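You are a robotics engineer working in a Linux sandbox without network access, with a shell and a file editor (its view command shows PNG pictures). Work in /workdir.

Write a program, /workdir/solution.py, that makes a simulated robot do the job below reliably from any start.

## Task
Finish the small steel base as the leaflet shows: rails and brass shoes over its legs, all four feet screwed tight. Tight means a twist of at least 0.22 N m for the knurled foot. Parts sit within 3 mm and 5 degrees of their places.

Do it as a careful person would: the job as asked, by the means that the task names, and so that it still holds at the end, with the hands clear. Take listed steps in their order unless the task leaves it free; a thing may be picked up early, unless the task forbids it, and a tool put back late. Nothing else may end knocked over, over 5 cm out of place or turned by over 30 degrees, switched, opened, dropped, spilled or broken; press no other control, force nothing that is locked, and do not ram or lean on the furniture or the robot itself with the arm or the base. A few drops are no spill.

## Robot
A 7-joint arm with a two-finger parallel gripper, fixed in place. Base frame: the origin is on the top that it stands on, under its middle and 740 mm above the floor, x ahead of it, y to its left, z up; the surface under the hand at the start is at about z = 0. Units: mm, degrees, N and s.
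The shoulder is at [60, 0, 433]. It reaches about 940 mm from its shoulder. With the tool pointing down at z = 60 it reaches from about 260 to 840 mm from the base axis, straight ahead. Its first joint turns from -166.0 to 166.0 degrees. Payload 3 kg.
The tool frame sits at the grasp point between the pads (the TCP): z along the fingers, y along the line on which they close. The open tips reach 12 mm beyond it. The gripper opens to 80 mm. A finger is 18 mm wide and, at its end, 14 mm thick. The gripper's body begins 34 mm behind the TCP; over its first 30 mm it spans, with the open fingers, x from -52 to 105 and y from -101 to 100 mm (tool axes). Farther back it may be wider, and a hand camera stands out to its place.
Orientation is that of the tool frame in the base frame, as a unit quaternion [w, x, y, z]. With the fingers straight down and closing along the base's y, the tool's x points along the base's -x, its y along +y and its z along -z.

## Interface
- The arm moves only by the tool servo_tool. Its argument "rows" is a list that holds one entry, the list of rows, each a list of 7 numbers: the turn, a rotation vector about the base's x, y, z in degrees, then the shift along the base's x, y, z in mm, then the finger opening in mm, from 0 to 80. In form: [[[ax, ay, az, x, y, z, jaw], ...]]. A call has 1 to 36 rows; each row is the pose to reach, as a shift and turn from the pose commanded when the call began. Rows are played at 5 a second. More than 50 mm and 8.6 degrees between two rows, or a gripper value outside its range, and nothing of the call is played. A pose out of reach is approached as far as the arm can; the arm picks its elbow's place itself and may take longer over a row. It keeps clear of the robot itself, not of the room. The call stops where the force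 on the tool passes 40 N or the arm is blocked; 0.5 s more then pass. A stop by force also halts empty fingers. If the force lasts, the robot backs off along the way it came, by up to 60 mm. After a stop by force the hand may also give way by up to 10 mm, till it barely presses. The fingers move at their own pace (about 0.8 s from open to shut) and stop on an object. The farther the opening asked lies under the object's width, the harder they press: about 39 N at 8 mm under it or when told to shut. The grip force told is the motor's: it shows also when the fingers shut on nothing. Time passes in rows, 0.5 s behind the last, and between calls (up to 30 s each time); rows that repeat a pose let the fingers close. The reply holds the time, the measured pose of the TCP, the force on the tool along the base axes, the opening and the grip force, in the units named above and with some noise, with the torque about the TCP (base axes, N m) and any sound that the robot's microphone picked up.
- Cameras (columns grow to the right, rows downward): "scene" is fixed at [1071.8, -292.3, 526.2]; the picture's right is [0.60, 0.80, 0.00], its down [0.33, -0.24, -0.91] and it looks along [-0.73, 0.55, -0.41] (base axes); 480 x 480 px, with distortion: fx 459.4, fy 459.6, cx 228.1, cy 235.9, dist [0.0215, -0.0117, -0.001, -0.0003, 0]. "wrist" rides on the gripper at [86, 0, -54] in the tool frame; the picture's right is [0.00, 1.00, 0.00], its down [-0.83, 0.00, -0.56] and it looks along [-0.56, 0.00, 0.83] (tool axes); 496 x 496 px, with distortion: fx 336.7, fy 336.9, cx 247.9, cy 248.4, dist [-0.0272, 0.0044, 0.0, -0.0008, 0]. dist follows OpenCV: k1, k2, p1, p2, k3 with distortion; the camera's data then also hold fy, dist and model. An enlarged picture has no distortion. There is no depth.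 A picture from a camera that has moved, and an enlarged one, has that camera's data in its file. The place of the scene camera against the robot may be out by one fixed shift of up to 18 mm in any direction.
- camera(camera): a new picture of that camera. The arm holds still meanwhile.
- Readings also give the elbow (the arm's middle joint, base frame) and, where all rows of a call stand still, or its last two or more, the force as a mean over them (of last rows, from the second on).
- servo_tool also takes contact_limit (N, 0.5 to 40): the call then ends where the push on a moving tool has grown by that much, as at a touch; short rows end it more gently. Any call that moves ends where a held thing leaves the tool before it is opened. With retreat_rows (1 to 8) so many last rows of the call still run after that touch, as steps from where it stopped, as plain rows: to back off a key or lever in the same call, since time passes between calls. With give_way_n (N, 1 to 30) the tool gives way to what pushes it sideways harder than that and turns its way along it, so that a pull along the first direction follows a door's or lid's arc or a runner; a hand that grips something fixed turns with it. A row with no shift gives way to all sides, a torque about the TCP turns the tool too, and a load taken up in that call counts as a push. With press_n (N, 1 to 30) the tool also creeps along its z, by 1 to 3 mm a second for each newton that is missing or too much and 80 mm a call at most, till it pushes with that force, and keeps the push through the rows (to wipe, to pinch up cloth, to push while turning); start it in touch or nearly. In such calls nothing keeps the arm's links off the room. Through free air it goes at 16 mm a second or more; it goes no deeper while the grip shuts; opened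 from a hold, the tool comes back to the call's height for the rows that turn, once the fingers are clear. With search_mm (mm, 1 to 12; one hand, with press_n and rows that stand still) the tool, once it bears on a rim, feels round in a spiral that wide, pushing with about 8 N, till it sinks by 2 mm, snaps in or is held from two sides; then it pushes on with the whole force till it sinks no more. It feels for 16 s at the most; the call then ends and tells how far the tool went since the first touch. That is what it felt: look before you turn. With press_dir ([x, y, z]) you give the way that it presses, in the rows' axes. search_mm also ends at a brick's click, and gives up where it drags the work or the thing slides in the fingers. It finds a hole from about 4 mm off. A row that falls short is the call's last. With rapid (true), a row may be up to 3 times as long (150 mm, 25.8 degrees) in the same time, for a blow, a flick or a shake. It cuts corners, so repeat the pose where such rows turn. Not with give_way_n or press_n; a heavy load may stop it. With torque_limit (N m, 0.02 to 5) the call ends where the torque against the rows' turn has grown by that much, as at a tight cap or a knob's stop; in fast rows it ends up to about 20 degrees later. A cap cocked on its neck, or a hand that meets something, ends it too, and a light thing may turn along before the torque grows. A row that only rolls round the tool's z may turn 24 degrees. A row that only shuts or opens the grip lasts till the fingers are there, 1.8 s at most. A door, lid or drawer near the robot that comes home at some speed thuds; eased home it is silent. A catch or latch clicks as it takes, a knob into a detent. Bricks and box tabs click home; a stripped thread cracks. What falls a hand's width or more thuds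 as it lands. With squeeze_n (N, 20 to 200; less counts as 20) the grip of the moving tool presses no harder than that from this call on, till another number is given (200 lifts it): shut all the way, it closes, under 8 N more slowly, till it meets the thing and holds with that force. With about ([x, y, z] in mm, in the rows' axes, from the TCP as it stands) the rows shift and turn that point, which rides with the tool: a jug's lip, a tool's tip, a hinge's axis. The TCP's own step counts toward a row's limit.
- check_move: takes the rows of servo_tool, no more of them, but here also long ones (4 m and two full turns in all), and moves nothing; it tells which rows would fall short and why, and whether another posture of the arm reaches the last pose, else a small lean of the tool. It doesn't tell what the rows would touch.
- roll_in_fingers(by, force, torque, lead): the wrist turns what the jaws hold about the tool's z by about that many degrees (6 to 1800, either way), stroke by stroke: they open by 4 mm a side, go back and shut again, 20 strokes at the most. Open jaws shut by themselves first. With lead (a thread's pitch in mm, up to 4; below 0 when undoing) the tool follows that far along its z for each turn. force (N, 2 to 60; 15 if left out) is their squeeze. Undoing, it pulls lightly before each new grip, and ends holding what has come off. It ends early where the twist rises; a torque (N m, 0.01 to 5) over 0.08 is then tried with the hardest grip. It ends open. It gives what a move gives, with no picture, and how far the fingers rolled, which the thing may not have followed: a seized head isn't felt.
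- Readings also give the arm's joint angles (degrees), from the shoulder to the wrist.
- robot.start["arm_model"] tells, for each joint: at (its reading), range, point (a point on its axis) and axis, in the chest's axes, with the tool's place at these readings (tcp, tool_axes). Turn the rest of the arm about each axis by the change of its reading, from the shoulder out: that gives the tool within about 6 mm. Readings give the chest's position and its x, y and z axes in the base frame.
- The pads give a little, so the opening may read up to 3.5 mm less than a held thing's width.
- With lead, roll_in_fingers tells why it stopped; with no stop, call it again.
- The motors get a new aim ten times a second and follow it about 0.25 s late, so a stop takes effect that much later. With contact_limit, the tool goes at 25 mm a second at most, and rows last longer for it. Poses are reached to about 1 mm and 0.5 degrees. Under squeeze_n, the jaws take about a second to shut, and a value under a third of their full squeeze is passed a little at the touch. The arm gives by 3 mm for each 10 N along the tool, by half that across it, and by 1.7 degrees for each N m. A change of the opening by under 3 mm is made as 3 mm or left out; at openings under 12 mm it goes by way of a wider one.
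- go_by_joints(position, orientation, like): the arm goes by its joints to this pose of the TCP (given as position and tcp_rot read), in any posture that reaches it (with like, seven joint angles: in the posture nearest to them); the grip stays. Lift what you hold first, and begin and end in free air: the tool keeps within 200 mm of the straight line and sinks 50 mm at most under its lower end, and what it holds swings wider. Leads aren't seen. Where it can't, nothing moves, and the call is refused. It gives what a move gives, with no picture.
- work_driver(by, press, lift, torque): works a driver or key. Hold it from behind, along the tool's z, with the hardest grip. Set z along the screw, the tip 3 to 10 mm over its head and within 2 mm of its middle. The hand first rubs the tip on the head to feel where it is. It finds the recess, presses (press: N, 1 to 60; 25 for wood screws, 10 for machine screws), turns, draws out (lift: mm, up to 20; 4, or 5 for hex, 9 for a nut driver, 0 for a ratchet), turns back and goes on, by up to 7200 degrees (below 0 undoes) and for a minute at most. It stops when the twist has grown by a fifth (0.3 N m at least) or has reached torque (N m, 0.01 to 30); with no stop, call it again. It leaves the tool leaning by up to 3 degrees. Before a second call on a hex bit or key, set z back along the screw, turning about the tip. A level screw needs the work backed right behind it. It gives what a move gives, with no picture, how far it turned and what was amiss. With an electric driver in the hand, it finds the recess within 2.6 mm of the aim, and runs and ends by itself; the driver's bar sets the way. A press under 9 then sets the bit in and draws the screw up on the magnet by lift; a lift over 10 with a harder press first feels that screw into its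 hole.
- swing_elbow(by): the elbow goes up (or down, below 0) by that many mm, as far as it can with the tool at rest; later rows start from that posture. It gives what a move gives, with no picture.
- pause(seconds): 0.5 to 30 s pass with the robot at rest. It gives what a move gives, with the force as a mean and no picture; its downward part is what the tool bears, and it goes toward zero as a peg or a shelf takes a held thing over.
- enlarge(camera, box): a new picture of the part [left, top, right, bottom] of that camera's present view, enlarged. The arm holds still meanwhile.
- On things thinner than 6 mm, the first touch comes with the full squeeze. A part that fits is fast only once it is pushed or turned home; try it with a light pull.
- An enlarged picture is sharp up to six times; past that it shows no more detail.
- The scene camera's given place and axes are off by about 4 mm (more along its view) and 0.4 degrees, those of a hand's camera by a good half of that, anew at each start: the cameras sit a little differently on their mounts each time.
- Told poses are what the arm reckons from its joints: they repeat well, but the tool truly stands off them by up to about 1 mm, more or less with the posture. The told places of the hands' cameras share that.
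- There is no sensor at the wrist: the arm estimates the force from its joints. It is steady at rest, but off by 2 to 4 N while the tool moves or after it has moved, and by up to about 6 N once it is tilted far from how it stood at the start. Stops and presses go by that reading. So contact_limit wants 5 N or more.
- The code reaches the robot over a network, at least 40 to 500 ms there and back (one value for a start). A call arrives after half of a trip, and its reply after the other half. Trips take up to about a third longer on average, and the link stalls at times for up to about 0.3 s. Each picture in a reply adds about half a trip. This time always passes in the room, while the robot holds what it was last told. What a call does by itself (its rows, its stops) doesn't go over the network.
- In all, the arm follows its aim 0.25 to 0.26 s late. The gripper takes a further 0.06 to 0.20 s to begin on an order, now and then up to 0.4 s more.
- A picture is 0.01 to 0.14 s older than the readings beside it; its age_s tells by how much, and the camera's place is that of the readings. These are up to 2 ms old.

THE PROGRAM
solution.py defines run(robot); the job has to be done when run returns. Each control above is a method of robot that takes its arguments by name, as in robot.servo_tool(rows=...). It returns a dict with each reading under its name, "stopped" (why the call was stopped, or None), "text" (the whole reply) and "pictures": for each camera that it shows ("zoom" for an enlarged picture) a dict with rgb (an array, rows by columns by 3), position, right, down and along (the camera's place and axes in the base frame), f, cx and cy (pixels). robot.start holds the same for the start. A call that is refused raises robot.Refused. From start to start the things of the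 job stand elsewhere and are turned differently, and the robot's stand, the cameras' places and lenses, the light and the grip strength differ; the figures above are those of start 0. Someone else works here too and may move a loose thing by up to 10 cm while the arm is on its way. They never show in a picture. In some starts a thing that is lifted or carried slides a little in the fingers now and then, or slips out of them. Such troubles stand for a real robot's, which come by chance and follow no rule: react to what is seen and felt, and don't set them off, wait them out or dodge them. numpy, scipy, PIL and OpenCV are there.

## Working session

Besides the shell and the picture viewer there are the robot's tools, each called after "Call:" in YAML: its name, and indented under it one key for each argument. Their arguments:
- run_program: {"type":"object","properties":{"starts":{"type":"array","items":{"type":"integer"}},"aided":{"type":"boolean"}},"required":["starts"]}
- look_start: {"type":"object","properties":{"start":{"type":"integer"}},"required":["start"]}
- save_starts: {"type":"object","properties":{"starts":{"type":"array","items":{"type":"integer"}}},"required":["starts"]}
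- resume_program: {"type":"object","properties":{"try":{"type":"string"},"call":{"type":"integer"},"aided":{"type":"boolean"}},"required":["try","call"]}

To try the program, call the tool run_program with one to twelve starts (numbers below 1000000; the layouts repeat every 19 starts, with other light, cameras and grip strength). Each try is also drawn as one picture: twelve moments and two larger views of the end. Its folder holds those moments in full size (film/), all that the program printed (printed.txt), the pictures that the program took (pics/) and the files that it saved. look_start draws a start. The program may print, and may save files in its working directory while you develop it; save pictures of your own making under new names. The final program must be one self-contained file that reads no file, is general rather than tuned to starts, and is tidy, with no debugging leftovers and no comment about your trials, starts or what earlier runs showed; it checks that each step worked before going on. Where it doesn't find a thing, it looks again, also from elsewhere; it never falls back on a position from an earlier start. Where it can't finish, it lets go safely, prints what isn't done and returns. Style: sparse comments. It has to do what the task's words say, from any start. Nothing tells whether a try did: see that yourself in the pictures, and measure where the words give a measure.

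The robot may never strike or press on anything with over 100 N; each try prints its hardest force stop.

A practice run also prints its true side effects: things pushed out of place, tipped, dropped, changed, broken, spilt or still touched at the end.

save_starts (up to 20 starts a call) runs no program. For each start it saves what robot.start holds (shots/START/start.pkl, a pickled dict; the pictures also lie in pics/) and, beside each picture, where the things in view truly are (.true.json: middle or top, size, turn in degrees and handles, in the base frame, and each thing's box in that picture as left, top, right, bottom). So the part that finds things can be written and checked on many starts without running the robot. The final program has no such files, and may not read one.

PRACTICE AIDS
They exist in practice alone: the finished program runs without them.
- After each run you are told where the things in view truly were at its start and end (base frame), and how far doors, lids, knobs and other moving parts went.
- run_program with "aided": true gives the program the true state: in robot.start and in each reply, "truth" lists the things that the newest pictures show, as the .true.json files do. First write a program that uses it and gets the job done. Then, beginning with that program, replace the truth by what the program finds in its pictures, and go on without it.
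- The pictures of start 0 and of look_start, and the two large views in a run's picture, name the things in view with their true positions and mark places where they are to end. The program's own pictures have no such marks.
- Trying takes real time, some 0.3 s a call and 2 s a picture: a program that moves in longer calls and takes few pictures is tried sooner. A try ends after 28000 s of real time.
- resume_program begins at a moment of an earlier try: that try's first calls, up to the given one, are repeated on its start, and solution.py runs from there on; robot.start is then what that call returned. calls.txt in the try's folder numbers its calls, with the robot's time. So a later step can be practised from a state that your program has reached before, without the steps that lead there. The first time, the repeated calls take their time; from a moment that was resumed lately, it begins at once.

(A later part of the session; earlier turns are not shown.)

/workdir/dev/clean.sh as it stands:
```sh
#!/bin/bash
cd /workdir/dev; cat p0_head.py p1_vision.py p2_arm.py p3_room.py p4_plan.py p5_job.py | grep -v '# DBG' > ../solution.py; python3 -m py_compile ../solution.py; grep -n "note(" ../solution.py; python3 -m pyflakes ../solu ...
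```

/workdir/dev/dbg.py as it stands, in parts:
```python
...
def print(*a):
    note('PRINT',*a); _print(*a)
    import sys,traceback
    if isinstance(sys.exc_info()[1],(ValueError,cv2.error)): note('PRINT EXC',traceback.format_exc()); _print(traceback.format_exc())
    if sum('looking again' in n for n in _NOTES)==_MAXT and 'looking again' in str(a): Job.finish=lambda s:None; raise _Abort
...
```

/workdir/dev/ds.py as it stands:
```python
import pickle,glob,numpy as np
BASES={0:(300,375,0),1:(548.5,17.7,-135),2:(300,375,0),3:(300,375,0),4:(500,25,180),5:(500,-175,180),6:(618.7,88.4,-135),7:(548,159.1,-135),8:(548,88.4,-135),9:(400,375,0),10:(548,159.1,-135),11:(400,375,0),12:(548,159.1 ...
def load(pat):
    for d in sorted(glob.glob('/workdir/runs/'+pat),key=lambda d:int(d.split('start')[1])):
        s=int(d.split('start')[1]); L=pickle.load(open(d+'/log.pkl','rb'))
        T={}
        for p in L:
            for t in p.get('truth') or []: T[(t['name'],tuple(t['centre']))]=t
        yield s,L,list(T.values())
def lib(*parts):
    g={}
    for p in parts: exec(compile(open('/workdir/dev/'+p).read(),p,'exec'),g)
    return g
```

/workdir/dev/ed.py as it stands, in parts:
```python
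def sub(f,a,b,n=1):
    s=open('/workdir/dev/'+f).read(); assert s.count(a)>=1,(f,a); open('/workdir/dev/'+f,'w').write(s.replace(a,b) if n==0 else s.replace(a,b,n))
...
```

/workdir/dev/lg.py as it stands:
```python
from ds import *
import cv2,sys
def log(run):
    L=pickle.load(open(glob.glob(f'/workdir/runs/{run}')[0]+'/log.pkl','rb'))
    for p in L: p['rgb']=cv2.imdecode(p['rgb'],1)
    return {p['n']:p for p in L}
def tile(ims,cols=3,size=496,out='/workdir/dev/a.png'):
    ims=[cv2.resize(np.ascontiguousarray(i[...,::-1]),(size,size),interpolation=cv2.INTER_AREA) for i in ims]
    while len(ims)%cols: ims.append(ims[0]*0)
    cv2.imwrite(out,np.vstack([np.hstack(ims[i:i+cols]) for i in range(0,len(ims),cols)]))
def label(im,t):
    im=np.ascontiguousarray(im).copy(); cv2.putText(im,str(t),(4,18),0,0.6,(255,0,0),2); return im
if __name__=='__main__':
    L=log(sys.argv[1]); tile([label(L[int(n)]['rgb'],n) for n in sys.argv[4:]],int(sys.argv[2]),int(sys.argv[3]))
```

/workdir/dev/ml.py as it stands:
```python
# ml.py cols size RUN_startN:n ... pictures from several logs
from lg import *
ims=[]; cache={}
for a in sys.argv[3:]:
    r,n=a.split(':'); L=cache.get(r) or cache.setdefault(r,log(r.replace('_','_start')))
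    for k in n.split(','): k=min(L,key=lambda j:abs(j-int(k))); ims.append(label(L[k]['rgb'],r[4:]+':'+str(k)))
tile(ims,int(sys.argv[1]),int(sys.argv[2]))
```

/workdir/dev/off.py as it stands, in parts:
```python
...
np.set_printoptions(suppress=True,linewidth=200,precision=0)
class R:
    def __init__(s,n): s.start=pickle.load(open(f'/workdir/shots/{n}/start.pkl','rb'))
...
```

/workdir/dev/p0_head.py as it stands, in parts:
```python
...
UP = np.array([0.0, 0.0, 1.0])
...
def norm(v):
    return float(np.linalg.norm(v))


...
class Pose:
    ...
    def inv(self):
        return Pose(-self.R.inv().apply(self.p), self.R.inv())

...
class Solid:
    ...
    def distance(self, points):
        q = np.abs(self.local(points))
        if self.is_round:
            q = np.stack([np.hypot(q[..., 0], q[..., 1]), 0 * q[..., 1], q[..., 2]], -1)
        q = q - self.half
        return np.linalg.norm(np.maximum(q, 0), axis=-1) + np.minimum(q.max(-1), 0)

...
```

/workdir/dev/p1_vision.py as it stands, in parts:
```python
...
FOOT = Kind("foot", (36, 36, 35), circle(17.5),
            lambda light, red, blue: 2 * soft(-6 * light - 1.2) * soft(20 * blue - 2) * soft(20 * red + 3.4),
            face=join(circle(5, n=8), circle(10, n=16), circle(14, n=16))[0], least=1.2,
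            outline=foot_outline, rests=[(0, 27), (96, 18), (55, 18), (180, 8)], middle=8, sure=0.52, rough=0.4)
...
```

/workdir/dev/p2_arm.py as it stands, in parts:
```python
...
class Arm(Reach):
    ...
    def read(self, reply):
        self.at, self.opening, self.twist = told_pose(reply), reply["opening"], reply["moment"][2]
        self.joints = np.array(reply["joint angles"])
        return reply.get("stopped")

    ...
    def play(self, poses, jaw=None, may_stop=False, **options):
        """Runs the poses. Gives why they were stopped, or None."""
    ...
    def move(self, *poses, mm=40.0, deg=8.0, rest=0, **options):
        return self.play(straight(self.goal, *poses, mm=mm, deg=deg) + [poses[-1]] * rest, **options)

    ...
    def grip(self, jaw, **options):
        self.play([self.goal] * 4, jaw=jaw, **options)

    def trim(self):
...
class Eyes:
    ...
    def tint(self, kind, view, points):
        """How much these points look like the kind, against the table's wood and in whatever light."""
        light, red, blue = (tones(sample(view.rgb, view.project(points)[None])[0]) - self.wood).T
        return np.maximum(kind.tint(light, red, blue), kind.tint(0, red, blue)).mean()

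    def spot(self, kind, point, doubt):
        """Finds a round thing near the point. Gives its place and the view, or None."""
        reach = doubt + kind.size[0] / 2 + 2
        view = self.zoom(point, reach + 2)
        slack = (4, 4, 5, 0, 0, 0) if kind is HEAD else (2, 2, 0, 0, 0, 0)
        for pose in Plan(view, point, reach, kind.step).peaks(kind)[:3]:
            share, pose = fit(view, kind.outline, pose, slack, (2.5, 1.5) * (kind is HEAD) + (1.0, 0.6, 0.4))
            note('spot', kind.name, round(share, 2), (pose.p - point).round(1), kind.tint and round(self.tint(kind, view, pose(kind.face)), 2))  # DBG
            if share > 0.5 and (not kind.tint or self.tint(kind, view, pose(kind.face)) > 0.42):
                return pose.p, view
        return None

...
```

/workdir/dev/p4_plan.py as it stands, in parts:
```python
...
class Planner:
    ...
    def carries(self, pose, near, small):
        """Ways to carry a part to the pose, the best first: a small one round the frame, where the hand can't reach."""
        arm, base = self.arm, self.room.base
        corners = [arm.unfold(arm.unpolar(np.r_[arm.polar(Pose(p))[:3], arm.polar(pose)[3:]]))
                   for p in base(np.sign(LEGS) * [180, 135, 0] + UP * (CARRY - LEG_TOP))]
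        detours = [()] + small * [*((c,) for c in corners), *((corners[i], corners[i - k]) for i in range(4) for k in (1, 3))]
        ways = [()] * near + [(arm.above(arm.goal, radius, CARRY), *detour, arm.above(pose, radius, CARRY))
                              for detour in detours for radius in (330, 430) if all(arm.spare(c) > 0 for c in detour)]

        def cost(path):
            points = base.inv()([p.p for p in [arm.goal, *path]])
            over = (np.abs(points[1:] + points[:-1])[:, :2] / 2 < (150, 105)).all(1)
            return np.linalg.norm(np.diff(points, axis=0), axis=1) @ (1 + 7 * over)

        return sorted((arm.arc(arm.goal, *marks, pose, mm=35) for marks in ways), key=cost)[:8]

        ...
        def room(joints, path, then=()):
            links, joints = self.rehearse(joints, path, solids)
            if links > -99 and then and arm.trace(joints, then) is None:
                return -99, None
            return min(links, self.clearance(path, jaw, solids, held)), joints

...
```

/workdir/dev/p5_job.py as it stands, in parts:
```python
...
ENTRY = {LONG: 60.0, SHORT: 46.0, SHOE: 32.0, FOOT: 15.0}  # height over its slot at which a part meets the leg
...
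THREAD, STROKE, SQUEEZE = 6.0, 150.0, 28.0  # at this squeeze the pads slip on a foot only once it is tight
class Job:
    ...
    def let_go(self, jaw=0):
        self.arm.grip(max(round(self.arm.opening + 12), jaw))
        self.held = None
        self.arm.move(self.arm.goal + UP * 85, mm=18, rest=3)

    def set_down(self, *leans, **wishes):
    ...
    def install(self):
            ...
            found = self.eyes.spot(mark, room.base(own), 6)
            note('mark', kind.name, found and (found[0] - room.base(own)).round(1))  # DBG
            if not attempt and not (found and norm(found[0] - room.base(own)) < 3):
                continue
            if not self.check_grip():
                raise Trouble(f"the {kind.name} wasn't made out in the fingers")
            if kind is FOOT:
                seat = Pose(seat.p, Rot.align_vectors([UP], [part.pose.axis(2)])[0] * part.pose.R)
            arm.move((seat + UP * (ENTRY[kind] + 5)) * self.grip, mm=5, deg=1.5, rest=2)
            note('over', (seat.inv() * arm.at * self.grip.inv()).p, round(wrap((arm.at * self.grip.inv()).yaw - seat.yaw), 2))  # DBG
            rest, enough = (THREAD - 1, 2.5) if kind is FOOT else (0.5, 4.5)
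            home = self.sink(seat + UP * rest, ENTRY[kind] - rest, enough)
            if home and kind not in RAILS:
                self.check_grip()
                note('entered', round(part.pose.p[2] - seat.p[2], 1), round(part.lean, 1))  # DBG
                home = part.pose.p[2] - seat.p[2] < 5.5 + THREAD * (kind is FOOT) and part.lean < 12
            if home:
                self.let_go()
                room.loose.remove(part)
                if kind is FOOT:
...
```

```bash
cd /workdir; ls runs | tail -30; grep -h "spot foot\|spot head\|spot knur" runs/02[67]*/printed.txt | awk '{print $0}' | head -5; head -3 dev/mc3.txt; grep -c . dev/mc3.txt; grep -c FAIL dev/mc3.txt; cat dev/mc.py; grep -n "HEAD\|BORE\|RING" dev/p1_vision.py
```

```text
024_start108
024_start111
024_start95
024_start97
024_start98
024_start99
026_start112
026_start113
026_start114
026_start115
026_start116
026_start117
026_start118
026_start119
026_start120
026_start121
026_start122
026_start123
027_start124
027_start125
027_start126
027_start127
027_start128
027_start129
027_start130
027_start131
027_start132
027_start136
027_start141
027_start146
15 shoe 90 shift90 c39 q [-141. -335.] xy [259.  40.] yaw -108 base 200 stand 97 rack 200 87s
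0 shoe 90 FAIL q [155. 125.] xy [455. 500.] yaw -111 base 20 stand 200 rack 200 2s
0 foot 55 shift55 c38 q [ -93. -185.] xy [207. 190.] yaw -65 base 70 stand 53 rack 163 21s
62
11
# can a dropped shoe/foot be got at?
from off import *
rng=np.random.default_rng(int(sys.argv[1]))
for n in range(int(sys.argv[2])):
    s=int(rng.integers(19)); job=world(s); room=job.room; K=(SHOE,FOOT)[rng.integers(2)]
    room.filled={(k,i) for k in (LONG,SHORT,SHOE)[:2+(K is FOOT)] for i in range(len(SLOTS[k]))}|{(K,int(i)) for i in rng.permutation(4)[:rng.integers(4)]}
    room.loose=[p for p in room.loose if p.kind is FOOT or p.kind is K]
    room.loose=[p for p in room.loose if gap(p.skin(),Part(BASE,room.base).solids(),100)>50]
    src=room.parts(K)[rng.integers(len(room.parts(K)))]; room.loose.remove(src)
    while True:
        t=rng.uniform(0,1); xy=src.middle*(1-t)+t*room.slot(K,room.open_slots(K)[0]).p+rng.normal(0,45,3); q=room.base.inv()(xy)
        rest=K.rests[rng.integers(len(K.rests))]; p=Part(K,K.lying(xy,rng.uniform(0,360),*rest))
        if (abs(q[0])>150 or abs(q[1])>105) and gap(p.skin(),room.solids())>1: break
    room.loose=[p]+room.loose; done=[]; t0=time.time()
    def shift(part,lean=None,**w):
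        lean=part.rest if lean is None else lean
        f=job.planner.grasp(part,False,suits=lambda grip:job.planner.berth(part,grip,lean,**w))
        if f: done.append(('shift' if part is p else 'other')+f'{lean} c{f[0]:.0f}')
        return bool(f)
    job.shift=shift
    if hasattr(job,'nudge'): job.nudge=lambda part:bool(job.planner.nudge(part)) and not done.append('nudge')
    G=job.planner.grasp(p)
    if G: done.append(f'direct c{G[0]:.0f}')
    else:
        try: job.make_way([p])
        except Trouble: done.append('FAIL')
    print(s,K.name[-4:],rest[0],done[0],'q',q[:2],'xy',xy[:2],'yaw',round(p.pose.yaw),f'base {gap(p.skin(),Part(BASE,room.base).solids(),200):.0f} stand {gap(p.skin(),STAND,200):.0f} rack {gap(p.skin(),Part(RACK,room.rack).solids(),200):.0f} {time.time()-t0:.0f}s',flush=True)
372:RING = Kind("ring", (13, 13, 1), join(circle(6.5), circle(4.15)), least=0.4, step=0.4, apart=5)
373:BORE = Kind("shoe's bore", (10, 10, 1), circle(4.87, n=60), least=0.35, step=0.4, apart=5)
374:HEAD = Kind("foot's head", (36, 36, 14), circle(17), lambda light, red, blue: soft(10 * blue), least=0.25, step=0.8, apart=6,
```

```bash
cd /workdir; grep -h "spot foot's" runs/02[367]*/printed.txt | python3 -c "
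import sys,re,numpy as np
R=[]
for l in sys.stdin:
    m=re.search(r'head (\S+) \[(.*)\] (\S+)',l)
    if m: R.append((float(m[1]),float(m[3]),*map(float,m[2].split())))
R=np.array(R); print(len(R))
ok=R[(R[:,0]>.5)&(R[:,1]>.42)]
print(len(ok)); o=ok[np.argsort(ok[:,0])]; np.set_printoptions(suppress=True,linewidth=150); print(o[:22]); print(ok[np.argsort(ok[:,1])][:8]); print(ok[np.argsort(-np.hypot(ok[:,2],ok[:,3]))][:8])
"; grep FAIL dev/mc3.txt; sed -n 360,403p dev/p1_vision.py
```

```text
0
0 shoe 90 FAIL q [155. 125.] xy [455. 500.] yaw -111 base 20 stand 200 rack 200 2s
18 foot 0 FAIL q [164.  49.] xy [467.   8.] yaw -54 base 9 stand 200 rack 174 8s
6 foot 96 FAIL q [164. -79.] xy [447.  29.] yaw 72 base 2 stand 200 rack 45 4s
7 shoe 0 FAIL q [103. 113.] xy [555.   6.] yaw -113 base 2 stand 200 rack 200 5s
8 shoe 0 FAIL q [ 96. 117.] xy [563. -62.] yaw 83 base 4 stand 200 rack 200 5s
3 foot 55 FAIL q [ 142. -118.] xy [442. 257.] yaw 92 base 9 stand 200 rack 1 4s
11 shoe 90 FAIL q [ 145. -111.] xy [545. 264.] yaw -117 base 4 stand 200 rack 8 3s
9 foot 55 FAIL q [164.   9.] xy [564. 384.] yaw -127 base 7 stand 200 rack 133 5s
15 foot 0 FAIL q [175.  45.] xy [575. 420.] yaw 7 base 20 stand 200 rack 170 4s
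0 shoe 0 FAIL q [ -91. -124.] xy [209. 251.] yaw -155 base 12 stand 58 rack 161 3s
5 foot 96 FAIL q [171. -94.] xy [329. -81.] yaw -131 base 15 stand 164 rack 30 2s
            lambda light, red, blue: np.maximum(soft(-8 * blue - 1.4), soft(6 * light - 1.8)),
            range(0, 90, 10), 1.1, 1.5, holes=[(0, 8)], outline=shoe_outline, rests=[(0, 17.3), (90, 15), (180, 17.3)])
FOOT = Kind("foot", (36, 36, 35), circle(17.5),
            lambda light, red, blue: 2 * soft(-6 * light - 1.2) * soft(20 * blue - 2) * soft(20 * red + 3.4),
            face=join(circle(5, n=8), circle(10, n=16), circle(14, n=16))[0], least=1.2,
            outline=foot_outline, rests=[(0, 27), (96, 18), (55, 18), (180, 8)], middle=8, sure=0.52, rough=0.4)
RACK = Kind("rack", (247, 47, 19), join(rectangle(243, 42), *(circle(4.6, x) for x in (-100.5, -33.5, 33.5, 100.5))),
            lambda light, red, blue: soft(-15 * red - 2.4), range(0, 180, 2), 0.9, 2.5, 100)
BASE = Kind("base", (274, 184, LEG_TOP),
            join(*(line((-105, s * y, 0), (105, s * y, 0)) for s in (-1, 1) for y in (69, 91)),
                 *(line((s * x, -60, 0), (s * x, 60, 0)) for s in (-1, 1) for x in (114, 136))),
            yaws=range(0, 180, 3), least=0.45, apart=60)
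RING = Kind("ring", (13, 13, 1), join(circle(6.5), circle(4.15)), least=0.4, step=0.4, apart=5)
BORE = Kind("shoe's bore", (10, 10, 1), circle(4.87, n=60), least=0.35, step=0.4, apart=5)
HEAD = Kind("foot's head", (36, 36, 14), circle(17), lambda light, red, blue: soft(10 * blue), least=0.25, step=0.8, apart=6,
            face=FOOT.face, outline=functools.partial(turned_edges, [(16.5, 0), (18, -2), (18, -14)], n=80))
RAILS = (LONG, SHORT)


def fit_held(view, kind, before, hand, solids):
    """Fits a part in the fingers, which may have slid or pitched there. Gives the share found, and the pose."""
    slack, give = (3, 3, 3, 3, 3, 0) if kind is FOOT else (3, 1.5, 3, 1.5, 3, 1), 0.45 + kind.rough

    def refit(start, reach):
        share, pose = fit(view, kind.outline, start, slack, (reach, 1.2, 0.7, 0.45), solids, give)
        if kind not in RAILS:
            share *= view.shows(pose(kind.outline(pose.inv()(view.eye))[0])).mean() ** 2
        slide = norm(pose(before.inv()(hand.p)) - hand.p)
        return share - min(0.03 * slide, 0.25) - 0.004 * angle(pose.R, before.R), share, pose

    fits = [refit(before, 2.5)]
    for pitch in (0, -5, 5, -11, 11, -19, 19, -30, 30, -42, 42):
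        if best_of(fits)[1] > (0.8 if pitch in (0, -5, 5) else 0.68):
            break
        pose = hand * spin(ry(pitch)) * hand.inv() * before
        if kind in RAILS:
            pose = fit(view, kind.outline, pose, (0, *slack[1:]), (5, 2.5, 1))[1]
        slid = [pose + (pose.axis(0) if kind in RAILS else view.axes[:, 1]) * s for s in np.arange(-14, 14.1, 1.0)]
        slid.sort(key=lambda p: -support(view, kind.outline, p, give=0.7).mean())
        fits += [refit(p, 2) for p in slid[:3]]
    _, share, pose = best_of(fits)
    return share, pose

Traceback (most recent call last):
  File "<string>", line 8, in <module>
    ok=R[(R[:,0]>.5)&(R[:,1]>.42)]
          ~^^^^^
IndexError: too many indices for array: array is 1-dimensional, but 2 were indexed
```

```bash
cd /workdir; grep -n "identify\|looking again\|PICK\|grip " runs/027_start141/printed.txt | tail -40 | cut -c1-200; cd dev; echo "8 shoe 0 FAIL q [-179. 100.] xy [745. 144.] yaw 20 base 20 stand 200" | python3 mcw.py
```

```text
1:the fingers missed the brass shoe; looking again
2:the arm was stopped: stopped in row 7: the held thing left the tool; looking again
3:the arm was stopped: stopped in row 21: the held thing left the tool; looking again
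4:no way was found to take the brass shoe; looking again
5:no way was found to take the brass shoe; looking again
6:no way was found to take the brass shoe; looking again
7:no way was found to take the brass shoe; looking again
8:no way was found to take the brass shoe; looking again
9:no way was found to take the brass shoe; looking againTraceback (most recent call last):
  File "/workdir/dev/mcw.py", line 7, in <module>
    job=world(s); room=job.room; pl=job.planner
  File "/workdir/dev/off.py", line 9, in world
    job=Job(R(s)); room=job.room; b=BASES[s]; room.base=Pose([b[0],b[1],140],rz(b[2])); room.fixed+=[Solid(*r,room.base*p) for *r,p in BEHIND]; room.rack=room.base*Pose([213,-166,-121])
  File "p5_job.py", line 11, in __init__
    self.setbacks = Trouble, robot.Refused, ValueError, cv2.error  # the last two: a view with nothing in it to fit
                             ^^^^^^^^^^^^^
AttributeError: 'R' object has no attribute 'Refused'
```

```bash
cd /workdir; cat dev/nt.sh dev/dbg.py; ls runs/027_start141 | head; sed -i 's/^class R:$/class R:\n    Refused=KeyError/' dev/off.py; cd dev; echo "8 shoe 0 FAIL q [-179. 100.] xy [745. 144.] yaw 20 base 20 stand 200" | python3 mcw.py
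```

```text
#!/bin/bash
# nt.sh RUN_startN a b : notes between call numbers
awk -v a=$2 -v b=$3 '$1>=a && $1<=b' /workdir/runs/$1/notes.txt | sed 's/ c=[0-9]*//; s/array(//g' | grep -v " stroke " | cut -c1-${4:-150}


import pickle as _pk, time as _time
np.set_printoptions(suppress=True,linewidth=250,precision=2)
_LOG=[];_CALLS=[];_NOTES=[]
def note(*a): _NOTES.append(f"{SPY.n} t={SPY.last['t']:.0f} c={_time.process_time():.0f} "+' '.join(map(str,a)))
_print=print
class _Abort(BaseException): pass
_MAXT=9
def print(*a):
    note('PRINT',*a); _print(*a)
    import sys,traceback
    if isinstance(sys.exc_info()[1],(ValueError,cv2.error)): note('PRINT EXC',traceback.format_exc()); _print(traceback.format_exc())
    if sum('looking again' in n for n in _NOTES)==_MAXT and 'looking again' in str(a): Job.finish=lambda s:None; raise _Abort
class _Spy:
    def __init__(s,r): s.r=r; s.start=r.start; s.Refused=r.Refused; s.n=0; s.last=r.start; s.truth={}
    def __getattr__(s,name):
        f=getattr(s.r,name)
        def g(**kw):
            rep=f(**kw); s.n+=1
            if 'position' in rep: s.last=rep
            for p in rep.get('pictures',{}).values():
                _LOG.append(dict(p,rgb=cv2.imencode('.jpg',p['rgb'],[1,97])[1],n=s.n,tag='wide' if name=='camera' else 'zoom',truth=rep.get('truth'),tcp=s.last['position'],quat=s.last['tcp_rot'],opening=s.last['opening']))
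            if rep.get('stopped') and 'as much as was asked' not in rep['stopped'] and name=='servo_tool': note('STOPPED',rep['stopped'])
            if any(k.startswith(('sound','heard')) for k in rep): note('SOUND',[(k,v) for k,v in rep.items() if k.startswith(('sound','heard'))])
            _CALLS.append(f"{s.n} {name} { {k:v for k,v in kw.items() if k!='rows'} } rows={len(kw['rows'][0]) if 'rows' in kw else ''} | "+' ; '.join(l for l in rep['text'].split('\n') if not l.startswith(('chest','elbow','joints allow'))))
            return rep
        return g
_run=run
def run(robot):
    global SPY
    SPY=_Spy(robot); t0=_time.time()
    try: _run(SPY)
    except _Abort: pass
    finally:
        note('real',round(_time.time()-t0))
        _pk.dump(_LOG,open('log.pkl','wb')); open('spy.txt','w').write('\n'.join(_CALLS)); open('notes.txt','w').write('\n'.join(_NOTES)+'\n')
calls.txt
film
film.png
log.pkl
notes.txt
pics
printed.txt
solution.py
spy.txt
8 shoe 0 q [-179. 100.]  base 20  best 7 {'clear': 527, 'spare': 1}
```

```bash
cd /workdir; grep -h "spot foot's" runs/02[367]*/notes.txt | python3 -c "
import sys,re,numpy as np
R=[]
for l in sys.stdin:
    m=re.search(r'head (\S+) \[(.*)\] (\S+)',l)
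    if m: R.append((float(m[1]),float(m[3]),*map(float,m[2].split())))
R=np.array(R); print(len(R))
ok=R[(R[:,0]>.5)&(R[:,1]>.42)]
print(len(ok)); o=ok[np.argsort(ok[:,0])]; np.set_printoptions(suppress=True,linewidth=150); print(o[:16]); print(ok[np.argsort(ok[:,1])][:8]); print(ok[np.argsort(-np.hypot(ok[:,2],ok[:,3]))][:8])
"; grep -n "identify\|PRINT\|PICK\|grip \|SOUND" runs/027_start141/notes.txt | tail -32 | cut -c1-200
```

```text
833
520
[[  0.55   0.56 -15.8   -8.8   -1.1 ]
 [  0.56   0.76  10.8   -2.9   -0.8 ]
 [  0.57   0.83 -42.   -26.3   -1.4 ]
 [  0.57   0.69 -39.7  -26.3    0.5 ]
 [  0.61   0.59 -39.5  -25.6   -1.9 ]
 [  0.62   0.56 -14.9   -9.4    0.9 ]
 [  0.65   1.     1.1    0.2   -2.5 ]
 [  0.76   1.    -0.9    1.3   -0.5 ]
 [  0.76   1.    -0.    -0.     2.7 ]
 [  0.77   1.     0.8   -0.1   -1.2 ]
 [  0.77   1.     0.6    0.5   -1.3 ]
 [  0.79   1.     0.8    0.6   -1.  ]
 [  0.8    1.    -0.1    1.5   -1.  ]
 [  0.81   1.     1.5   -0.    -5.6 ]
 [  0.81   1.    -1.     0.3   -2.  ]
 [  0.82   1.     0.8   -0.4    0.4 ]]
[[  0.55   0.56 -15.8   -8.8   -1.1 ]
 [  0.62   0.56 -14.9   -9.4    0.9 ]
 [  0.61   0.59 -39.5  -25.6   -1.9 ]
 [  0.98   0.59   0.     0.2   -0.1 ]
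 [  0.95   0.61  -0.1    0.4    1.5 ]
 [  0.9    0.63  -0.6    1.     1.4 ]
 [  0.57   0.69 -39.7  -26.3    0.5 ]
 [  0.94   0.69  -0.8    0.4   -2.8 ]]
[[  0.57   0.83 -42.   -26.3   -1.4 ]
 [  0.57   0.69 -39.7  -26.3    0.5 ]
 [  0.61   0.59 -39.5  -25.6   -1.9 ]
 [  0.55   0.56 -15.8   -8.8   -1.1 ]
 [  0.62   0.56 -14.9   -9.4    0.9 ]
 [  0.56   0.76  10.8   -2.9   -0.8 ]
 [  0.99   1.    -4.5    2.8   -2.3 ]
 [  0.91   1.    -4.    -3.     0.3 ]]
99:217 t=487 c=81 grip 0.84 [ 0.04 -0.36  0.28] 0.9
102:220 t=491 c=82 grip 0.93 [ 0.88 -0.11 -0.23] 1.1
107:226 t=506 c=84 PICK short maple rail [408. -65.   6.] 0 grip [-100.    2.    5.] tilt 18 jaw 27 lifts 2
114:248 t=561 c=88 PICK short maple rail [ 459. -205.    7.] 0 grip [12.  0.  1.] tilt 10 jaw 58 lifts 2
117:257 t=579 c=88 grip 0.9 [-0.02 -0.77  0.49] 0.5
120:260 t=586 c=90 grip 0.79 [ 0.05 -0.01  0.04] 0.1
128:272 t=611 c=91 PICK brass shoe [520. 528.  17.] 0 grip [-0.  0. -8.] tilt 0 jaw 44 lifts 2
131:281 t=630 c=91 grip 0.98 [-1.73 -0.73 -0.02] 0.2
134:284 t=636 c=92 grip 0.99 [ 0.4  -0.03 -0.19] 0.2
137:287 t=642 c=92 grip 0.98 [ 0.08 -0.02 -0.04] 0.3
143:294 t=653 c=93 PICK brass shoe [375. 371.  17.] 0 grip [ 0.  0. -8.] tilt 0 jaw 44 lifts 2
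146:303 t=672 c=93 grip 0.99 [-0.91 -0.99 -0.33] 0.3
149:306 t=680 c=94 grip 0.99 [ 0.03  0.03 -0.02] 0.3
152:309 t=687 c=94 grip 0.99 [ 0.2  -0.04 -0.11] 0.3
158:316 t=698 c=95 PICK brass shoe [285. 309.  17.] 0 grip [ 0. -0. -8.] tilt 0 jaw 44 lifts 2
161:323 t=713 c=95 grip 0.96 [-0.11 -0.85 -0.53] 0.3
164:326 t=718 c=95 grip 0.99 [ 0.08  0.   -0.02] 0.1
167:329 t=725 c=95 grip 0.99 [-0.24 -0.    0.15] 0.8
173:336 t=735 c=96 PICK brass shoe [493. 329.  17.] 0 grip [ 0.  0. -8.] tilt 15 jaw 44 lifts 2
177:344 t=752 c=97 PRINT the arm was stopped: stopped in row 7: the held thing left the tool; looking again
179:355 t=769 c=99 identify brass shoe [0.84 0.42 0.42 0.5  0.51] [484. 322.  17.] 0
183:361 t=780 c=99 PICK brass shoe [484. 322.  17.] 0 grip [ 0.  0. -8.] tilt 0 jaw 44 lifts 2
186:370 t=800 c=100 grip 0.99 [ 0.89 -0.2  -0.58] 0.3
188:371 t=805 c=100 SOUND [('heard', 'thud')]
189:371 t=805 c=100 PRINT the arm was stopped: stopped in row 21: the held thing left the tool; looking again
191:382 t=820 c=102 identify brass shoe [0.92 0.61 0.61 0.23 0.55] [746. 142.  17.] 0
192:382 t=820 c=107 PRINT no way was found to take the brass shoe; looking again
194:389 t=835 c=115 PRINT no way was found to take the brass shoe; looking again
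196:396 t=849 c=122 PRINT no way was found to take the brass shoe; looking again
198:403 t=863 c=129 PRINT no way was found to take the brass shoe; looking again
200:410 t=877 c=136 PRINT no way was found to take the brass shoe; looking again
202:417 t=891 c=143 PRINT no way was found to take the brass shoe; looking again
```

```bash
cd /workdir; echo "how often things slip / fall, per start"; for d in runs/02[367]_start*; do n=$(grep -c "left the tool" <(grep PRINT $d/notes.txt)); m=$(grep -c PRINT $d/notes.txt); echo -n "$(basename $d | sed 's/_start/:/')=$n/$m "; done; echo; grep -h PRINT runs/02[67]*/notes.txt | sed 's/.*PRINT //; s/row [0-9]*/row N/' | sort | uniq -c | sort -rn
```

```text
how often things slip / fall, per start
023:76=0/9 023:78=0/9 023:80=0/1 023:81=1/2 023:82=1/9 023:83=0/2 023:85=0/9 023:87=0/9 023:91=0/2 023:92=2/4 023:93=1/2 023:94=0/1 026:112=0/1 026:113=3/7 026:114=0/1 026:115=4/7 026:116=0/2 026:117=0/1 026:118=0/1 026:119=0/1 026:120=0/2 026:121=1/2 026:122=0/9 026:123=1/2 027:124=0/2 027:125=0/1 027:126=2/3 027:127=0/1 027:128=1/2 027:129=0/1 027:130=0/1 027:131=0/1 027:132=0/2 027:136=0/2 027:141=2/9 027:146=1/9 
     21 The base is finished.
     15 the arm was stopped: stopped in row N: the held thing left the tool; looking again
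      8 no way was found to take the foot; looking again
      6 no way was found to take the brass shoe; looking again
      3 the foot wasn't seen in its leg; looking again
      3 the fingers missed the foot; looking again
      2 the long walnut rail isn't where it was; looking again
      2 the brass shoe isn't where it was; looking again
      2 the brass shoe can't be fitted as it lies in the fingers; looking again
      1 the long walnut rail wasn't seen in its place; looking again
      1 the fingers missed the short maple rail; looking again
      1 the fingers missed the long walnut rail; looking again
      1 the fingers missed the brass shoe; looking again
      1 the fingers met something on the way to the long walnut rail; looking again
      1 the fingers met something on the way to the foot; looking again
      1 the arm was stopped: it fell short; looking again
      1 no loose foot was found; looking again
```

```bash
cd /workdir; python3 - <<'E'
import glob,re
for d in sorted(glob.glob('runs/02[12367]_start*')):
    L=open(d+'/notes.txt').read().split('\n'); spy=open(d+'/spy.txt').read().split('\n')
    pick=None
    for i,l in enumerate(L):
        if ' PICK ' in l: pick=l
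        if 'PRINT' in l and 'left the tool' in l:
            n=int(l.split()[0]); t=int(l.split()[1][2:]); pn=int(pick.split()[0])
            shut=[x for x in L[:i] if ' shut ' in x][-1]; ts=int(shut.split()[1][2:]); ns=int(shut.split()[0])
            pos=re.search(r'position: (\[[^\]]*\])',spy[n-1]); 
            idn=[x for x in L[i:i+14] if 'identify' in x][:1]
            print(d[5:].replace('_start',':'),re.search(r'PICK (.*?) \[',pick)[1][-9:],re.search(r'(\[.*?\])',pick)[1],'calls',n-ns,'dt',t-ts,re.search(r'row \d+',l)[0],'at',pos and pos[1],'->',idn and idn[0].split(']',1)[1])
E
```

```text
021:38 foot [312. 100.  27.] calls 110 dt 171 row 2 at [178.5, 291.8, 158.1] -> []
021:47 lnut rail [ 79. 334.   7.] calls 1 dt 2 row 6 at [79.9, 330.0, 49.0] ->  [ 76. 364.   8.] 0
021:52 rass shoe [472. 310.  15.] calls 1 dt 2 row 7 at [469.2, 330.3, 95.9] ->  [479. 333.  17.] 0
021:54 rass shoe [ 449. -229.   17.] calls 3 dt 5 row 10 at [459.3, -305.0, 215.0] ->  [ 460. -347.   17.] 0
022:60 rass shoe [381. 114.  17.] calls 1 dt 2 row 9 at [381.0, 113.9, 116.7] ->  [373.  65.  15.] 90
022:63 rass shoe [591. 316.  16.] calls 1 dt 2 row 8 at [591.0, 315.9, 113.2] ->  [620. 301.  17.] 0
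022:63 rass shoe [621. 299.  16.] calls 1 dt 3 row 10 at [621.7, 298.6, 115.8] ->  [686. 311.  15.] 90
022:64 lnut rail [576. 465.   7.] calls 1 dt 2 row 5 at [614.6, 423.4, 65.8] ->  [577. 465.   6.] 0
022:65 rass shoe [429. 486.  17.] calls 1 dt 2 row 5 at [429.3, 486.7, 80.7] ->  [434. 492.  17.] 0
022:74 rass shoe [360. 218.  17.] calls 1 dt 2 row 6 at [362.5, 218.3, 96.8] ->  [360. 221.  17.] 0
023:81 rass shoe [582. 141.  17.] calls 1 dt 2 row 9 at [582.7, 140.8, 115.9] ->  [621. 194.  15.] 90
023:82 lnut rail [655. 400.   7.] calls 5 dt 13 row 7 at [589.2, 28.7, 192.5] ->  [450. 258.  17.] 0
023:92 aple rail [  74. -350.    6.] calls 1 dt 2 row 5 at [60.9, -362.4, 68.7] ->  [  72. -348.    7.] 0
023:92 rass shoe [ 459. -119.   16.] calls 3 dt 9 row 27 at [428.5, -559.8, 214.6] ->  [ 485. -545.   15.] 90
023:93 rass shoe [340. 175.  17.] calls 1 dt 1 row 5 at [340.6, 174.3, 73.5] ->  [341. 174.  17.] 0
026:113 lnut rail [637. 489.   7.] calls 1 dt 2 row 5 at [670.6, 440.8, 59.0] ->  [639. 488.   7.] 0
026:113 rass shoe [433. 384.  17.] calls 1 dt 2 row 6 at [433.9, 384.8, 98.0] ->  [431. 378.  17.] 0
026:113 rass shoe [431. 378.  17.] calls 3 dt 5 row 8 at [564.5, 316.7, 185.0] ->  [485. 427.  14.] 90
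026:115 aple rail [ 381. -272.    6.] calls 3 dt 4 row 5 at [419.2, -186.1, 135.5] ->  [ 404. -237.    6.] 0
026:115 aple rail [ 404. -237.    6.] calls 3 dt 5 row 6 at [405.6, -235.1, 215.2] ->  [ 404. -238.    6.] 0
026:115 aple rail [ 404. -238.    6.] calls 1 dt 2 row 4 at [395.8, -229.6, 50.6] ->  [ 403. -240.    6.] 0
026:115 rass shoe [424. 261.  17.] calls 1 dt 2 row 6 at [423.4, 261.6, 84.8] ->  [418. 268.  17.] 0
026:121 aple rail [466. -60.   6.] calls 1 dt 2 row 7 at [503.3, -91.0, 92.7] ->  [468. -65.   6.] 0
026:123 rass shoe [394. 226.  17.] calls 3 dt 9 row 22 at [569.1, 0.4, 138.6] ->  [491.   9.  18.] 0
027:126 rass shoe [485. 303.  17.] calls 1 dt 2 row 7 at [486.5, 302.7, 100.6] ->  [478. 305.  17.] 0
027:126 rass shoe [403. 430.  17.] calls 1 dt 2 row 8 at [403.4, 430.2, 111.7] ->  [444. 430.  17.] 0
027:128 lnut rail [670. 343.   6.] calls 3 dt 5 row 5 at [710.2, 301.1, 209.9] ->  [670. 344.   6.] 0
027:141 rass shoe [493. 329.  17.] calls 1 dt 2 row 7 at [493.1, 328.5, 100.9] ->  [484. 322.  17.] 0
027:141 rass shoe [484. 322.  17.] calls 3 dt 8 row 21 at [759.0, 134.7, 216.5] ->  [746. 142.  17.] 0
027:146 aple rail [ 289. -263.    7.] calls 1 dt 1 row 5 at [292.1, -314.9, 65.9] ->  [ 288. -262.    7.] 0
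```

```bash
cd /workdir/dev; cat ed.py; python3 - <<'E'
from ed import *
sub('p5_job.py','''        self.arm.grip(max(round(self.arm.opening + 12), jaw))
        self.held = None
        self.arm.move(self.arm.goal + UP * 85, mm=18, rest=3)
''','''        arm, jaw, self.held = self.arm, max(round(self.arm.opening + 12), jaw), None
        if arm.grip(jaw, may_stop=True):
            arm.grip(jaw)
        arm.move(arm.goal + UP * 85, mm=18, rest=3)
''')
sub('p2_arm.py','''        self.play([self.goal] * 4, jaw=jaw, **options)
''','''        return self.play([self.goal] * 4, jaw=jaw, **options)
''')
sub('p5_job.py','''            arm.move((seat + UP * (ENTRY[kind] + 5)) * self.grip, mm=5, deg=1.5, rest=2)
''','''            arm.move((seat + UP * (ENTRY[kind] + 5)) * self.grip, mm=5, deg=1.5, rest=2, squeeze_n=24 if kind is FOOT else 200)
''')
sub('p5_job.py','''(THREAD - 1, 2.5) if kind is FOOT else (0.5, 4.5)
''','''(THREAD + 1.5, 1.5) if kind is FOOT else (0.5, 4.5)  # a foot finds its thread by itself
''')
sub('p2_arm.py','''            if share > 0.5 and (not kind.tint or self.tint(kind, view, pose(kind.face)) > 0.42):
''','''            if share * min(self.tint(kind, view, pose(kind.face)) + 0.2, 1) > 0.6 if kind.tint else share > 0.5:
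''')
sub('p4_plan.py','''[180, 135, 0]''','''[200, 150, 0]''')
sub('p4_plan.py','''            points = base.inv()([p.p for p in [arm.goal, *path]])
            over = (np.abs(points[1:] + points[:-1])[:, :2] / 2 < (150, 105)).all(1)
            return np.linalg.norm(np.diff(points, axis=0), axis=1) @ (1 + 7 * over)
''','''            points = np.array([[*p.p[:2], 70] for p in [arm.goal, *path]])
            middles = (points[1:] + points[:-1]) / 2
            outside = (np.abs(base.inv()(middles))[:, :2] - (137, 92)).max(1)
            cramped = np.min([s.distance(middles) for s in self.room.fixed], axis=0) < 85
            return np.linalg.norm(np.diff(points, axis=0), axis=1) @ (1 + np.interp(outside, (0, 60), (7, 0)) + 2 * cramped)
''')
E
grep -n "def __init__" -A8 p1_vision.py | grep -n "tint" 
```

```text
def sub(f,a,b,n=1):
    s=open('/workdir/dev/'+f).read(); assert s.count(a)>=1,(f,a); open('/workdir/dev/'+f,'w').write(s.replace(a,b) if n==0 else s.replace(a,b,n))
def cut(f,a,b,new):
    s=open('/workdir/dev/'+f).read(); i=s.index(a); j=s.index(b,i) if b else len(s); open('/workdir/dev/'+f,'w').write(s[:i]+new+s[j:])
21:317:    def __init__(self, name, size, edges, tint=None, yaws=(0,), least=1.0, step=2.0, apart=16.0, holes=(), face=None,
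23:319-        self.name, self.size, self.edges, self.tint, self.yaws = name, np.array(size, float), edges, tint, yaws
```

```bash
cd /workdir; grep -l "wasn't seen in its place\|can't be fitted as\|met something" runs/02[67]*/notes.txt | while read f; do echo "== $f"; grep -B5 -A4 "wasn't seen in its place\|can't be fitted as\|met something" $f | sed 's/ c=[0-9]*//; s/array(//g' | cut -c1-150; done
```

```text
== runs/026_start113/notes.txt
120 t=238 spot ring 0.99 [0.3 0.3 0. ] None
124 t=245 spot ring 0.99 [-0.   0.2  0. ] None
124 t=245 SLOT 1 0 [[-0.1, -0.5,  0.8]), [-0.1, -0.3,  0.8])]
124 t=245 PICK long walnut rail [628. 418.   8.] 0 grip [57.  0.  1.] tilt 10 jaw 58 lifts 2
129 t=254 locate long walnut rail 0.82 [-0.9 -0.4 -0.3]
132 t=262 PRINT the fingers met something on the way to the long walnut rail; looking again
139 t=278 fit_rails 0.99 [548.69 161.61 140.  ] -135.1
142 t=281 identify long walnut rail [0.04] [618. 433.   7.] 0
143 t=281 identify long walnut rail [0.93] [637. 489.   7.] 0
144 t=281 identify foot [0.88 0.88 0.47 0.46 0.49 0.61 0.64 0.63 0.48] [174.  92.  27.] 0
--
463 t=952 sink 29.6 [-0.53 -0.35]
465 t=963 sink -0.1 [-0.33 -0.55]
466 t=963 grip 0.97 [-2.92  0.05 -7.58] 19.8
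466 t=963 entered 6.3 19.8
468 t=969 grip 0.98 [2.7  0.   2.08] 0.4
468 t=969 PRINT the brass shoe can't be fitted as it lies in the fingers; looking again
470 t=974 SET DOWN 90 [ 568. -141.   14.]
481 t=1001 fit_rails 0.82 [549.12 161.56 140.  ] -134.6
484 t=1005 locate brass shoe 0.78 [-7.4 -0.2 -0.2]
488 t=1012 spot ring 0.92 [-0.  -1.1  0. ] None
--
520 t=1074 sink 28.9 [-0.58 -0.49]
521 t=1077 sink 0.7 [-0.08 -0.69]
522 t=1077 grip 0.98 [-2.36  0.01 -5.76] 17.1
522 t=1077 entered 6.3 17.3
524 t=1082 grip 0.98 [1.13 0.07 0.85] 0.8
524 t=1082 PRINT the brass shoe can't be fitted as it lies in the fingers; looking again
526 t=1088 SET DOWN 90 [ 568. -140.   15.]
536 t=1114 fit_rails 0.83 [549.37 161.55 140.  ] -134.5
539 t=1117 locate brass shoe 0.84 [-6.9  0.3 -0.3]
540 t=1117 identify foot [0.91 0.93 0.48 0.48 0.38 0.64 0.69 0.64 0.48] [174.  92.  27.] 0
== runs/026_start115/notes.txt
761 t=1386 spot shoe's bore 0.57 [-1.2 -0.6  0. ] None
763 t=1388 spot shoe's bore 0.98 [0.7 0.2 0. ] None
763 t=1388 SLOT 3 120 [[-1.1, -0.7,  1. ])]
763 t=1388 PICK foot [255. -42.  31.] 1 grip [-0. -0. -5.] tilt 7 jaw 50 lifts 2
768 t=1395 locate foot 0.82 [-0.3 -0.3 -1.5]
771 t=1406 PRINT the fingers met something on the way to the foot; looking again
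778 t=1417 fit_rails 0.85 [545.99  16.18 140.  ] -135.0
784 t=1430 spot shoe's bore 0.98 [-0.1 -0.7  0. ] None
786 t=1432 spot shoe's bore 0.98 [-0.1 -0.8  0. ] None
786 t=1432 SLOT 3 180 [[-0.1, -0.7, -1.5])]
== runs/026_start116/notes.txt
117 t=255 sink 15.0 [ 0.  -0.4]
119 t=264 sink 14.7 [-0.4  0. ]
120 t=265 sink 14.7 [0. 0.]
122 t=275 sink 2.5 [-0.1  0.2]
125 t=280 height long walnut rail 0 0.64 0.9 [7.05 0.89 4.34]
125 t=280 PRINT the long walnut rail wasn't seen in its place; looking again
132 t=294 spot ring 0.99 [-0.7 -3.2  0. ] None
133 t=294 spot ring 0.96 [-0.4 -3.4  0. ] None
134 t=294 spot ring 0.99 [-0.4 -3.2  0. ] None
135 t=294 spot ring 0.99 [-0.6 -3.1  0. ] None
```

```bash
cd /workdir; dev/nt.sh 026_start113 425 590 130 | grep -v "spot \|fit_rails\|identify foot"; grep -m1 "finger_force" runs/026_start113/spy.txt | cut -c1-10; grep "^46[0-5] " runs/026_start113/spy.txt | cut -c1-330
```

```text
425 t=870 grip 0.87 [ 0.92  0.59 -0.81] 0.8
425 t=870 SET DOWN 90 [561. 476.  17.]
435 t=896 locate brass shoe 0.76 [-0.5  0.9 -0.2]
441 t=905 SLOT 0 270 [[-0. ,  1. , -0.3])]
441 t=905 PICK brass shoe [560. 477.  15.] 90 grip [ -2.  -0. -17.] tilt 33 jaw 44 lifts 2
446 t=915 locate brass shoe 0.87 [ 0.8 -0.7 -1.1]
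448 t=924 shut 30.0
450 t=926 grip 0.98 [ 0.37  0.72 -0.57] 0.7
453 t=938 mark brass shoe None
457 t=943 SLOT 0 270 [[ 0.8, -0.5,  1. ])]
459 t=946 mark brass shoe None
460 t=946 grip 0.96 [ 0.02  0.09 -0.13] 0.7
461 t=949 over [ 0.03  0.13 37.33] 0.1
462 t=951 sink 29.7 [-0.43 -0.25]
463 t=952 sink 29.6 [-0.53 -0.35]
465 t=963 sink -0.1 [-0.33 -0.55]
466 t=963 grip 0.97 [-2.92  0.05 -7.58] 19.8
466 t=963 entered 6.3 19.8
468 t=969 grip 0.98 [2.7  0.   2.08] 0.4
468 t=969 PRINT the brass shoe can't be fitted as it lies in the fingers; looking again
470 t=974 SET DOWN 90 [ 568. -141.   14.]
484 t=1005 locate brass shoe 0.78 [-7.4 -0.2 -0.2]
490 t=1014 SLOT 0 270 [[-0.1, -0.9, -0.1])]
490 t=1014 PICK brass shoe [ 563. -139.   22.] 90 grip [  0.  -0. -17.] tilt 33 jaw 44 lifts 2
495 t=1022 locate brass shoe 0.41 [ 1.8 -8.3  0.4]
496 t=1022 identify brass shoe [0.39 0.83 0.83 0.42 0.26] [ 566. -145.   15.] 90
500 t=1031 identify brass shoe [0.49 0.67 0.83 0.32 0.47] [ 565. -144.   15.] 90
500 t=1031 PICK brass shoe [ 565. -144.   15.] 90 grip [ -3.  -0. -17.] tilt 33 jaw 44 lifts 2
505 t=1041 locate brass shoe 0.84 [ 0.2 -0.4 -0.6]
507 t=1050 shut 30.0
509 t=1052 grip 0.98 [ 1.18  0.86 -0.12] 0.8
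511 t=1060 mark brass shoe None
515 t=1066 SLOT 0 270 [[ 0.4, -0.4,  0.7])]
517 t=1068 mark brass shoe None
518 t=1068 grip 0.85 [ 0.7  -0.01 -0.4 ] 1.3
519 t=1072 over [ 0.46  0.16 37.4 ] 0.08
520 t=1074 sink 28.9 [-0.58 -0.49]
521 t=1077 sink 0.7 [-0.08 -0.69]
522 t=1077 grip 0.98 [-2.36  0.01 -5.76] 17.1
522 t=1077 entered 6.3 17.3
524 t=1082 grip 0.98 [1.13 0.07 0.85] 0.8
524 t=1082 PRINT the brass shoe can't be fitted as it lies in the fingers; looking again
526 t=1088 SET DOWN 90 [ 568. -140.   15.]
539 t=1117 locate brass shoe 0.84 [-6.9  0.3 -0.3]
546 t=1127 SLOT 0 270 [[-0.1, -0.7, -0.3])]
546 t=1127 PICK brass shoe [ 564. -137.   22.] 91 grip [  0.  -0. -17.] tilt 33 jaw 44 lifts 2
551 t=1135 locate brass shoe 0.42 [ 1.3 -7.9  0.4]
552 t=1135 identify brass shoe [0.36 0.83 0.81 0.46 0.35] [ 566. -143.   15.] 90
554 t=1139 identify brass shoe [0.58 0.76 0.66 0.49 0.54] [ 566. -144.   15.] 90
554 t=1139 PICK brass shoe [ 566. -144.   15.] 90 grip [ -3.   0. -17.] tilt 33 jaw 44 lifts 2
557 t=1143 locate brass shoe 0.88 [-0.1  0.3 -0.4]
559 t=1152 shut 30.0
561 t=1154 grip 0.98 [0.76 0.3  0.08] 0.8
563 t=1163 mark brass shoe None
567 t=1168 SLOT 0 270 [[ 0. , -0.2,  0.1])]
569 t=1171 mark brass shoe None
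570 t=1171 grip 0.85 [ 0.69 -0.01 -0.4 ] 1.4
571 t=1174 over [-0.39  0.23 37.42] -0.23
572 t=1176 sink 29.9 [-0.49 -0.83]
573 t=1179 sink 7.9 [-0.09 -1.13]
574 t=1180 sink 3.1 [0.1 0. ]
575 t=1180 grip 0.77 [ 0.4   0.01 -0.18] 1.7
575 t=1180 entered 3.2 2.1
578 t=1186 height brass shoe 0 0.99 0.92 [ 0.11 -0.06  0.18]
584 t=1198 SLOT 2 120 [[ 0.9, -0.3, -0.2])]
584 t=1198 PICK foot [372. 330.  27.] 3 grip [-0.  0. -5.] tilt 0 jaw 50 lifts 2
587 t=1201 locate foot 0.99 [ 1.4 -0.4 -1.2]
589 t=1210 shut 34.2
1 servo_to
460 enlarge {'camera': 'wrist', 'box': [117, 248, 365, 496]} rows= | 1.97 times; it has an f, cx and cy of its own
461 servo_tool {} rows=10 | t: 949.3 ; position: [519.5, 14.1, 163.8] ; tcp_rot: [-0.183, 0.814, -0.335, -0.439] ; wrist_force: [1.9, -2.0, -0.4] ; mean force: [1.73, -1.8, -0.4] ; moment: [-0.08, 0.06, 0.05] ; opening: 30.0 ; finger_force: 44.8 ; joint angles: [-45.9, 47.5, 38.0, 110.0, 5.2, 78.0, -144.3]
462 servo_tool {'contact_limit': 6} rows=16 | t: 951.2 ; position: [519.1, 13.9, 156.7] ; tcp_rot: [-0.182, 0.814, -0.335, -0.439] ; wrist_force: [2.3, -2.3, 1.1] ; moment: [-0.32, 0.07, 0.15] ; opening: 30.0 ; finger_force: 43.6 ; joint angles: [-45.6, 48.3, 37.6, 109.7, 4.8, 77.4, -144.3] ; stopped in row 6: the force on the t
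463 servo_tool {'contact_limit': 6} rows=13 | t: 952.5 ; position: [519.0, 13.8, 156.6] ; tcp_rot: [-0.182, 0.814, -0.334, -0.439] ; wrist_force: [2.4, -2.0, -0.2] ; moment: [-0.24, 0.19, 0.23] ; opening: 30.0 ; finger_force: 43.8 ; joint angles: [-45.7, 48.3, 37.6, 109.7, 4.8, 77.4, -144.4] ; stopped in row 3: the force on the 
464 servo_tool {} rows=34 | t: 959.9 ; position: [519.7, 13.4, 155.3] ; tcp_rot: [-0.181, 0.813, -0.336, -0.441] ; wrist_force: [1.3, -4.0, -2.6] ; moment: [-0.05, 0.31, 0.28] ; opening: 30.0 ; finger_force: 44.1 ; joint angles: [-45.4, 48.6, 37.5, 109.3, 4.6, 77.6, -144.1]
465 servo_tool {'contact_limit': 6} rows=13 | t: 963.2 ; position: [519.2, 13.6, 126.9] ; tcp_rot: [-0.182, 0.813, -0.335, -0.44] ; wrist_force: [1.8, -2.7, 0.5] ; moment: [-0.24, 0.09, -0.04] ; opening: 30.0 ; finger_force: 43.7 ; joint angles: [-44.2, 52.1, 35.9, 107.9, 3.3, 75.6, -144.7] ; stopped in row 13: the force on the 
```

```bash
cd /workdir/dev; python3 ml.py 3 400 026_113:460,466,468,518,522,575; cat v9.py | head -40
```

```text
from v1 import *
import re,sys
def mount(run): return [float(x) for x in re.findall(r'-?\d+\.\d*',[l for l in open(f'/workdir/runs/{run}/notes.txt') if 'calib' in l][0].split('[')[1])]
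def base_of(L,n):
    for k in sorted(L,key=lambda k:abs(k-n)):
        T=[t for t in L[k]['truth'] or [] if 'base' in t['name']]
        if T: return T[0]
if __name__=='__main__':
    run='017_start29'; L=log(run); M=mount(run); ims=[]
    for n,i in ((265,3),(291,2),(310,2)):
        view=view_of(L[n],M); t=base_of(L,n); print(t['centre'],t['yaw'],[ (t['name'],t['centre'],t['yaw'],t['tilt']) for t in L[n]['truth'] if 'shoe' in t['name']])
        base=Pose([546.7,165.4,140],rz(-134)); slot=base*SLOTS[SHOE][i]
        share,pose=fit(view,SHOE.outline,slot,(1,1,3,.3,.3,1.5),(2.5,1.2,.6),[],.6)
        print(share,pose.p-slot.p,support(view,SHOE.outline,pose,[],.6))
        ims.append(draw(view,SHOE,pose))
    tile(ims,3,496)
```

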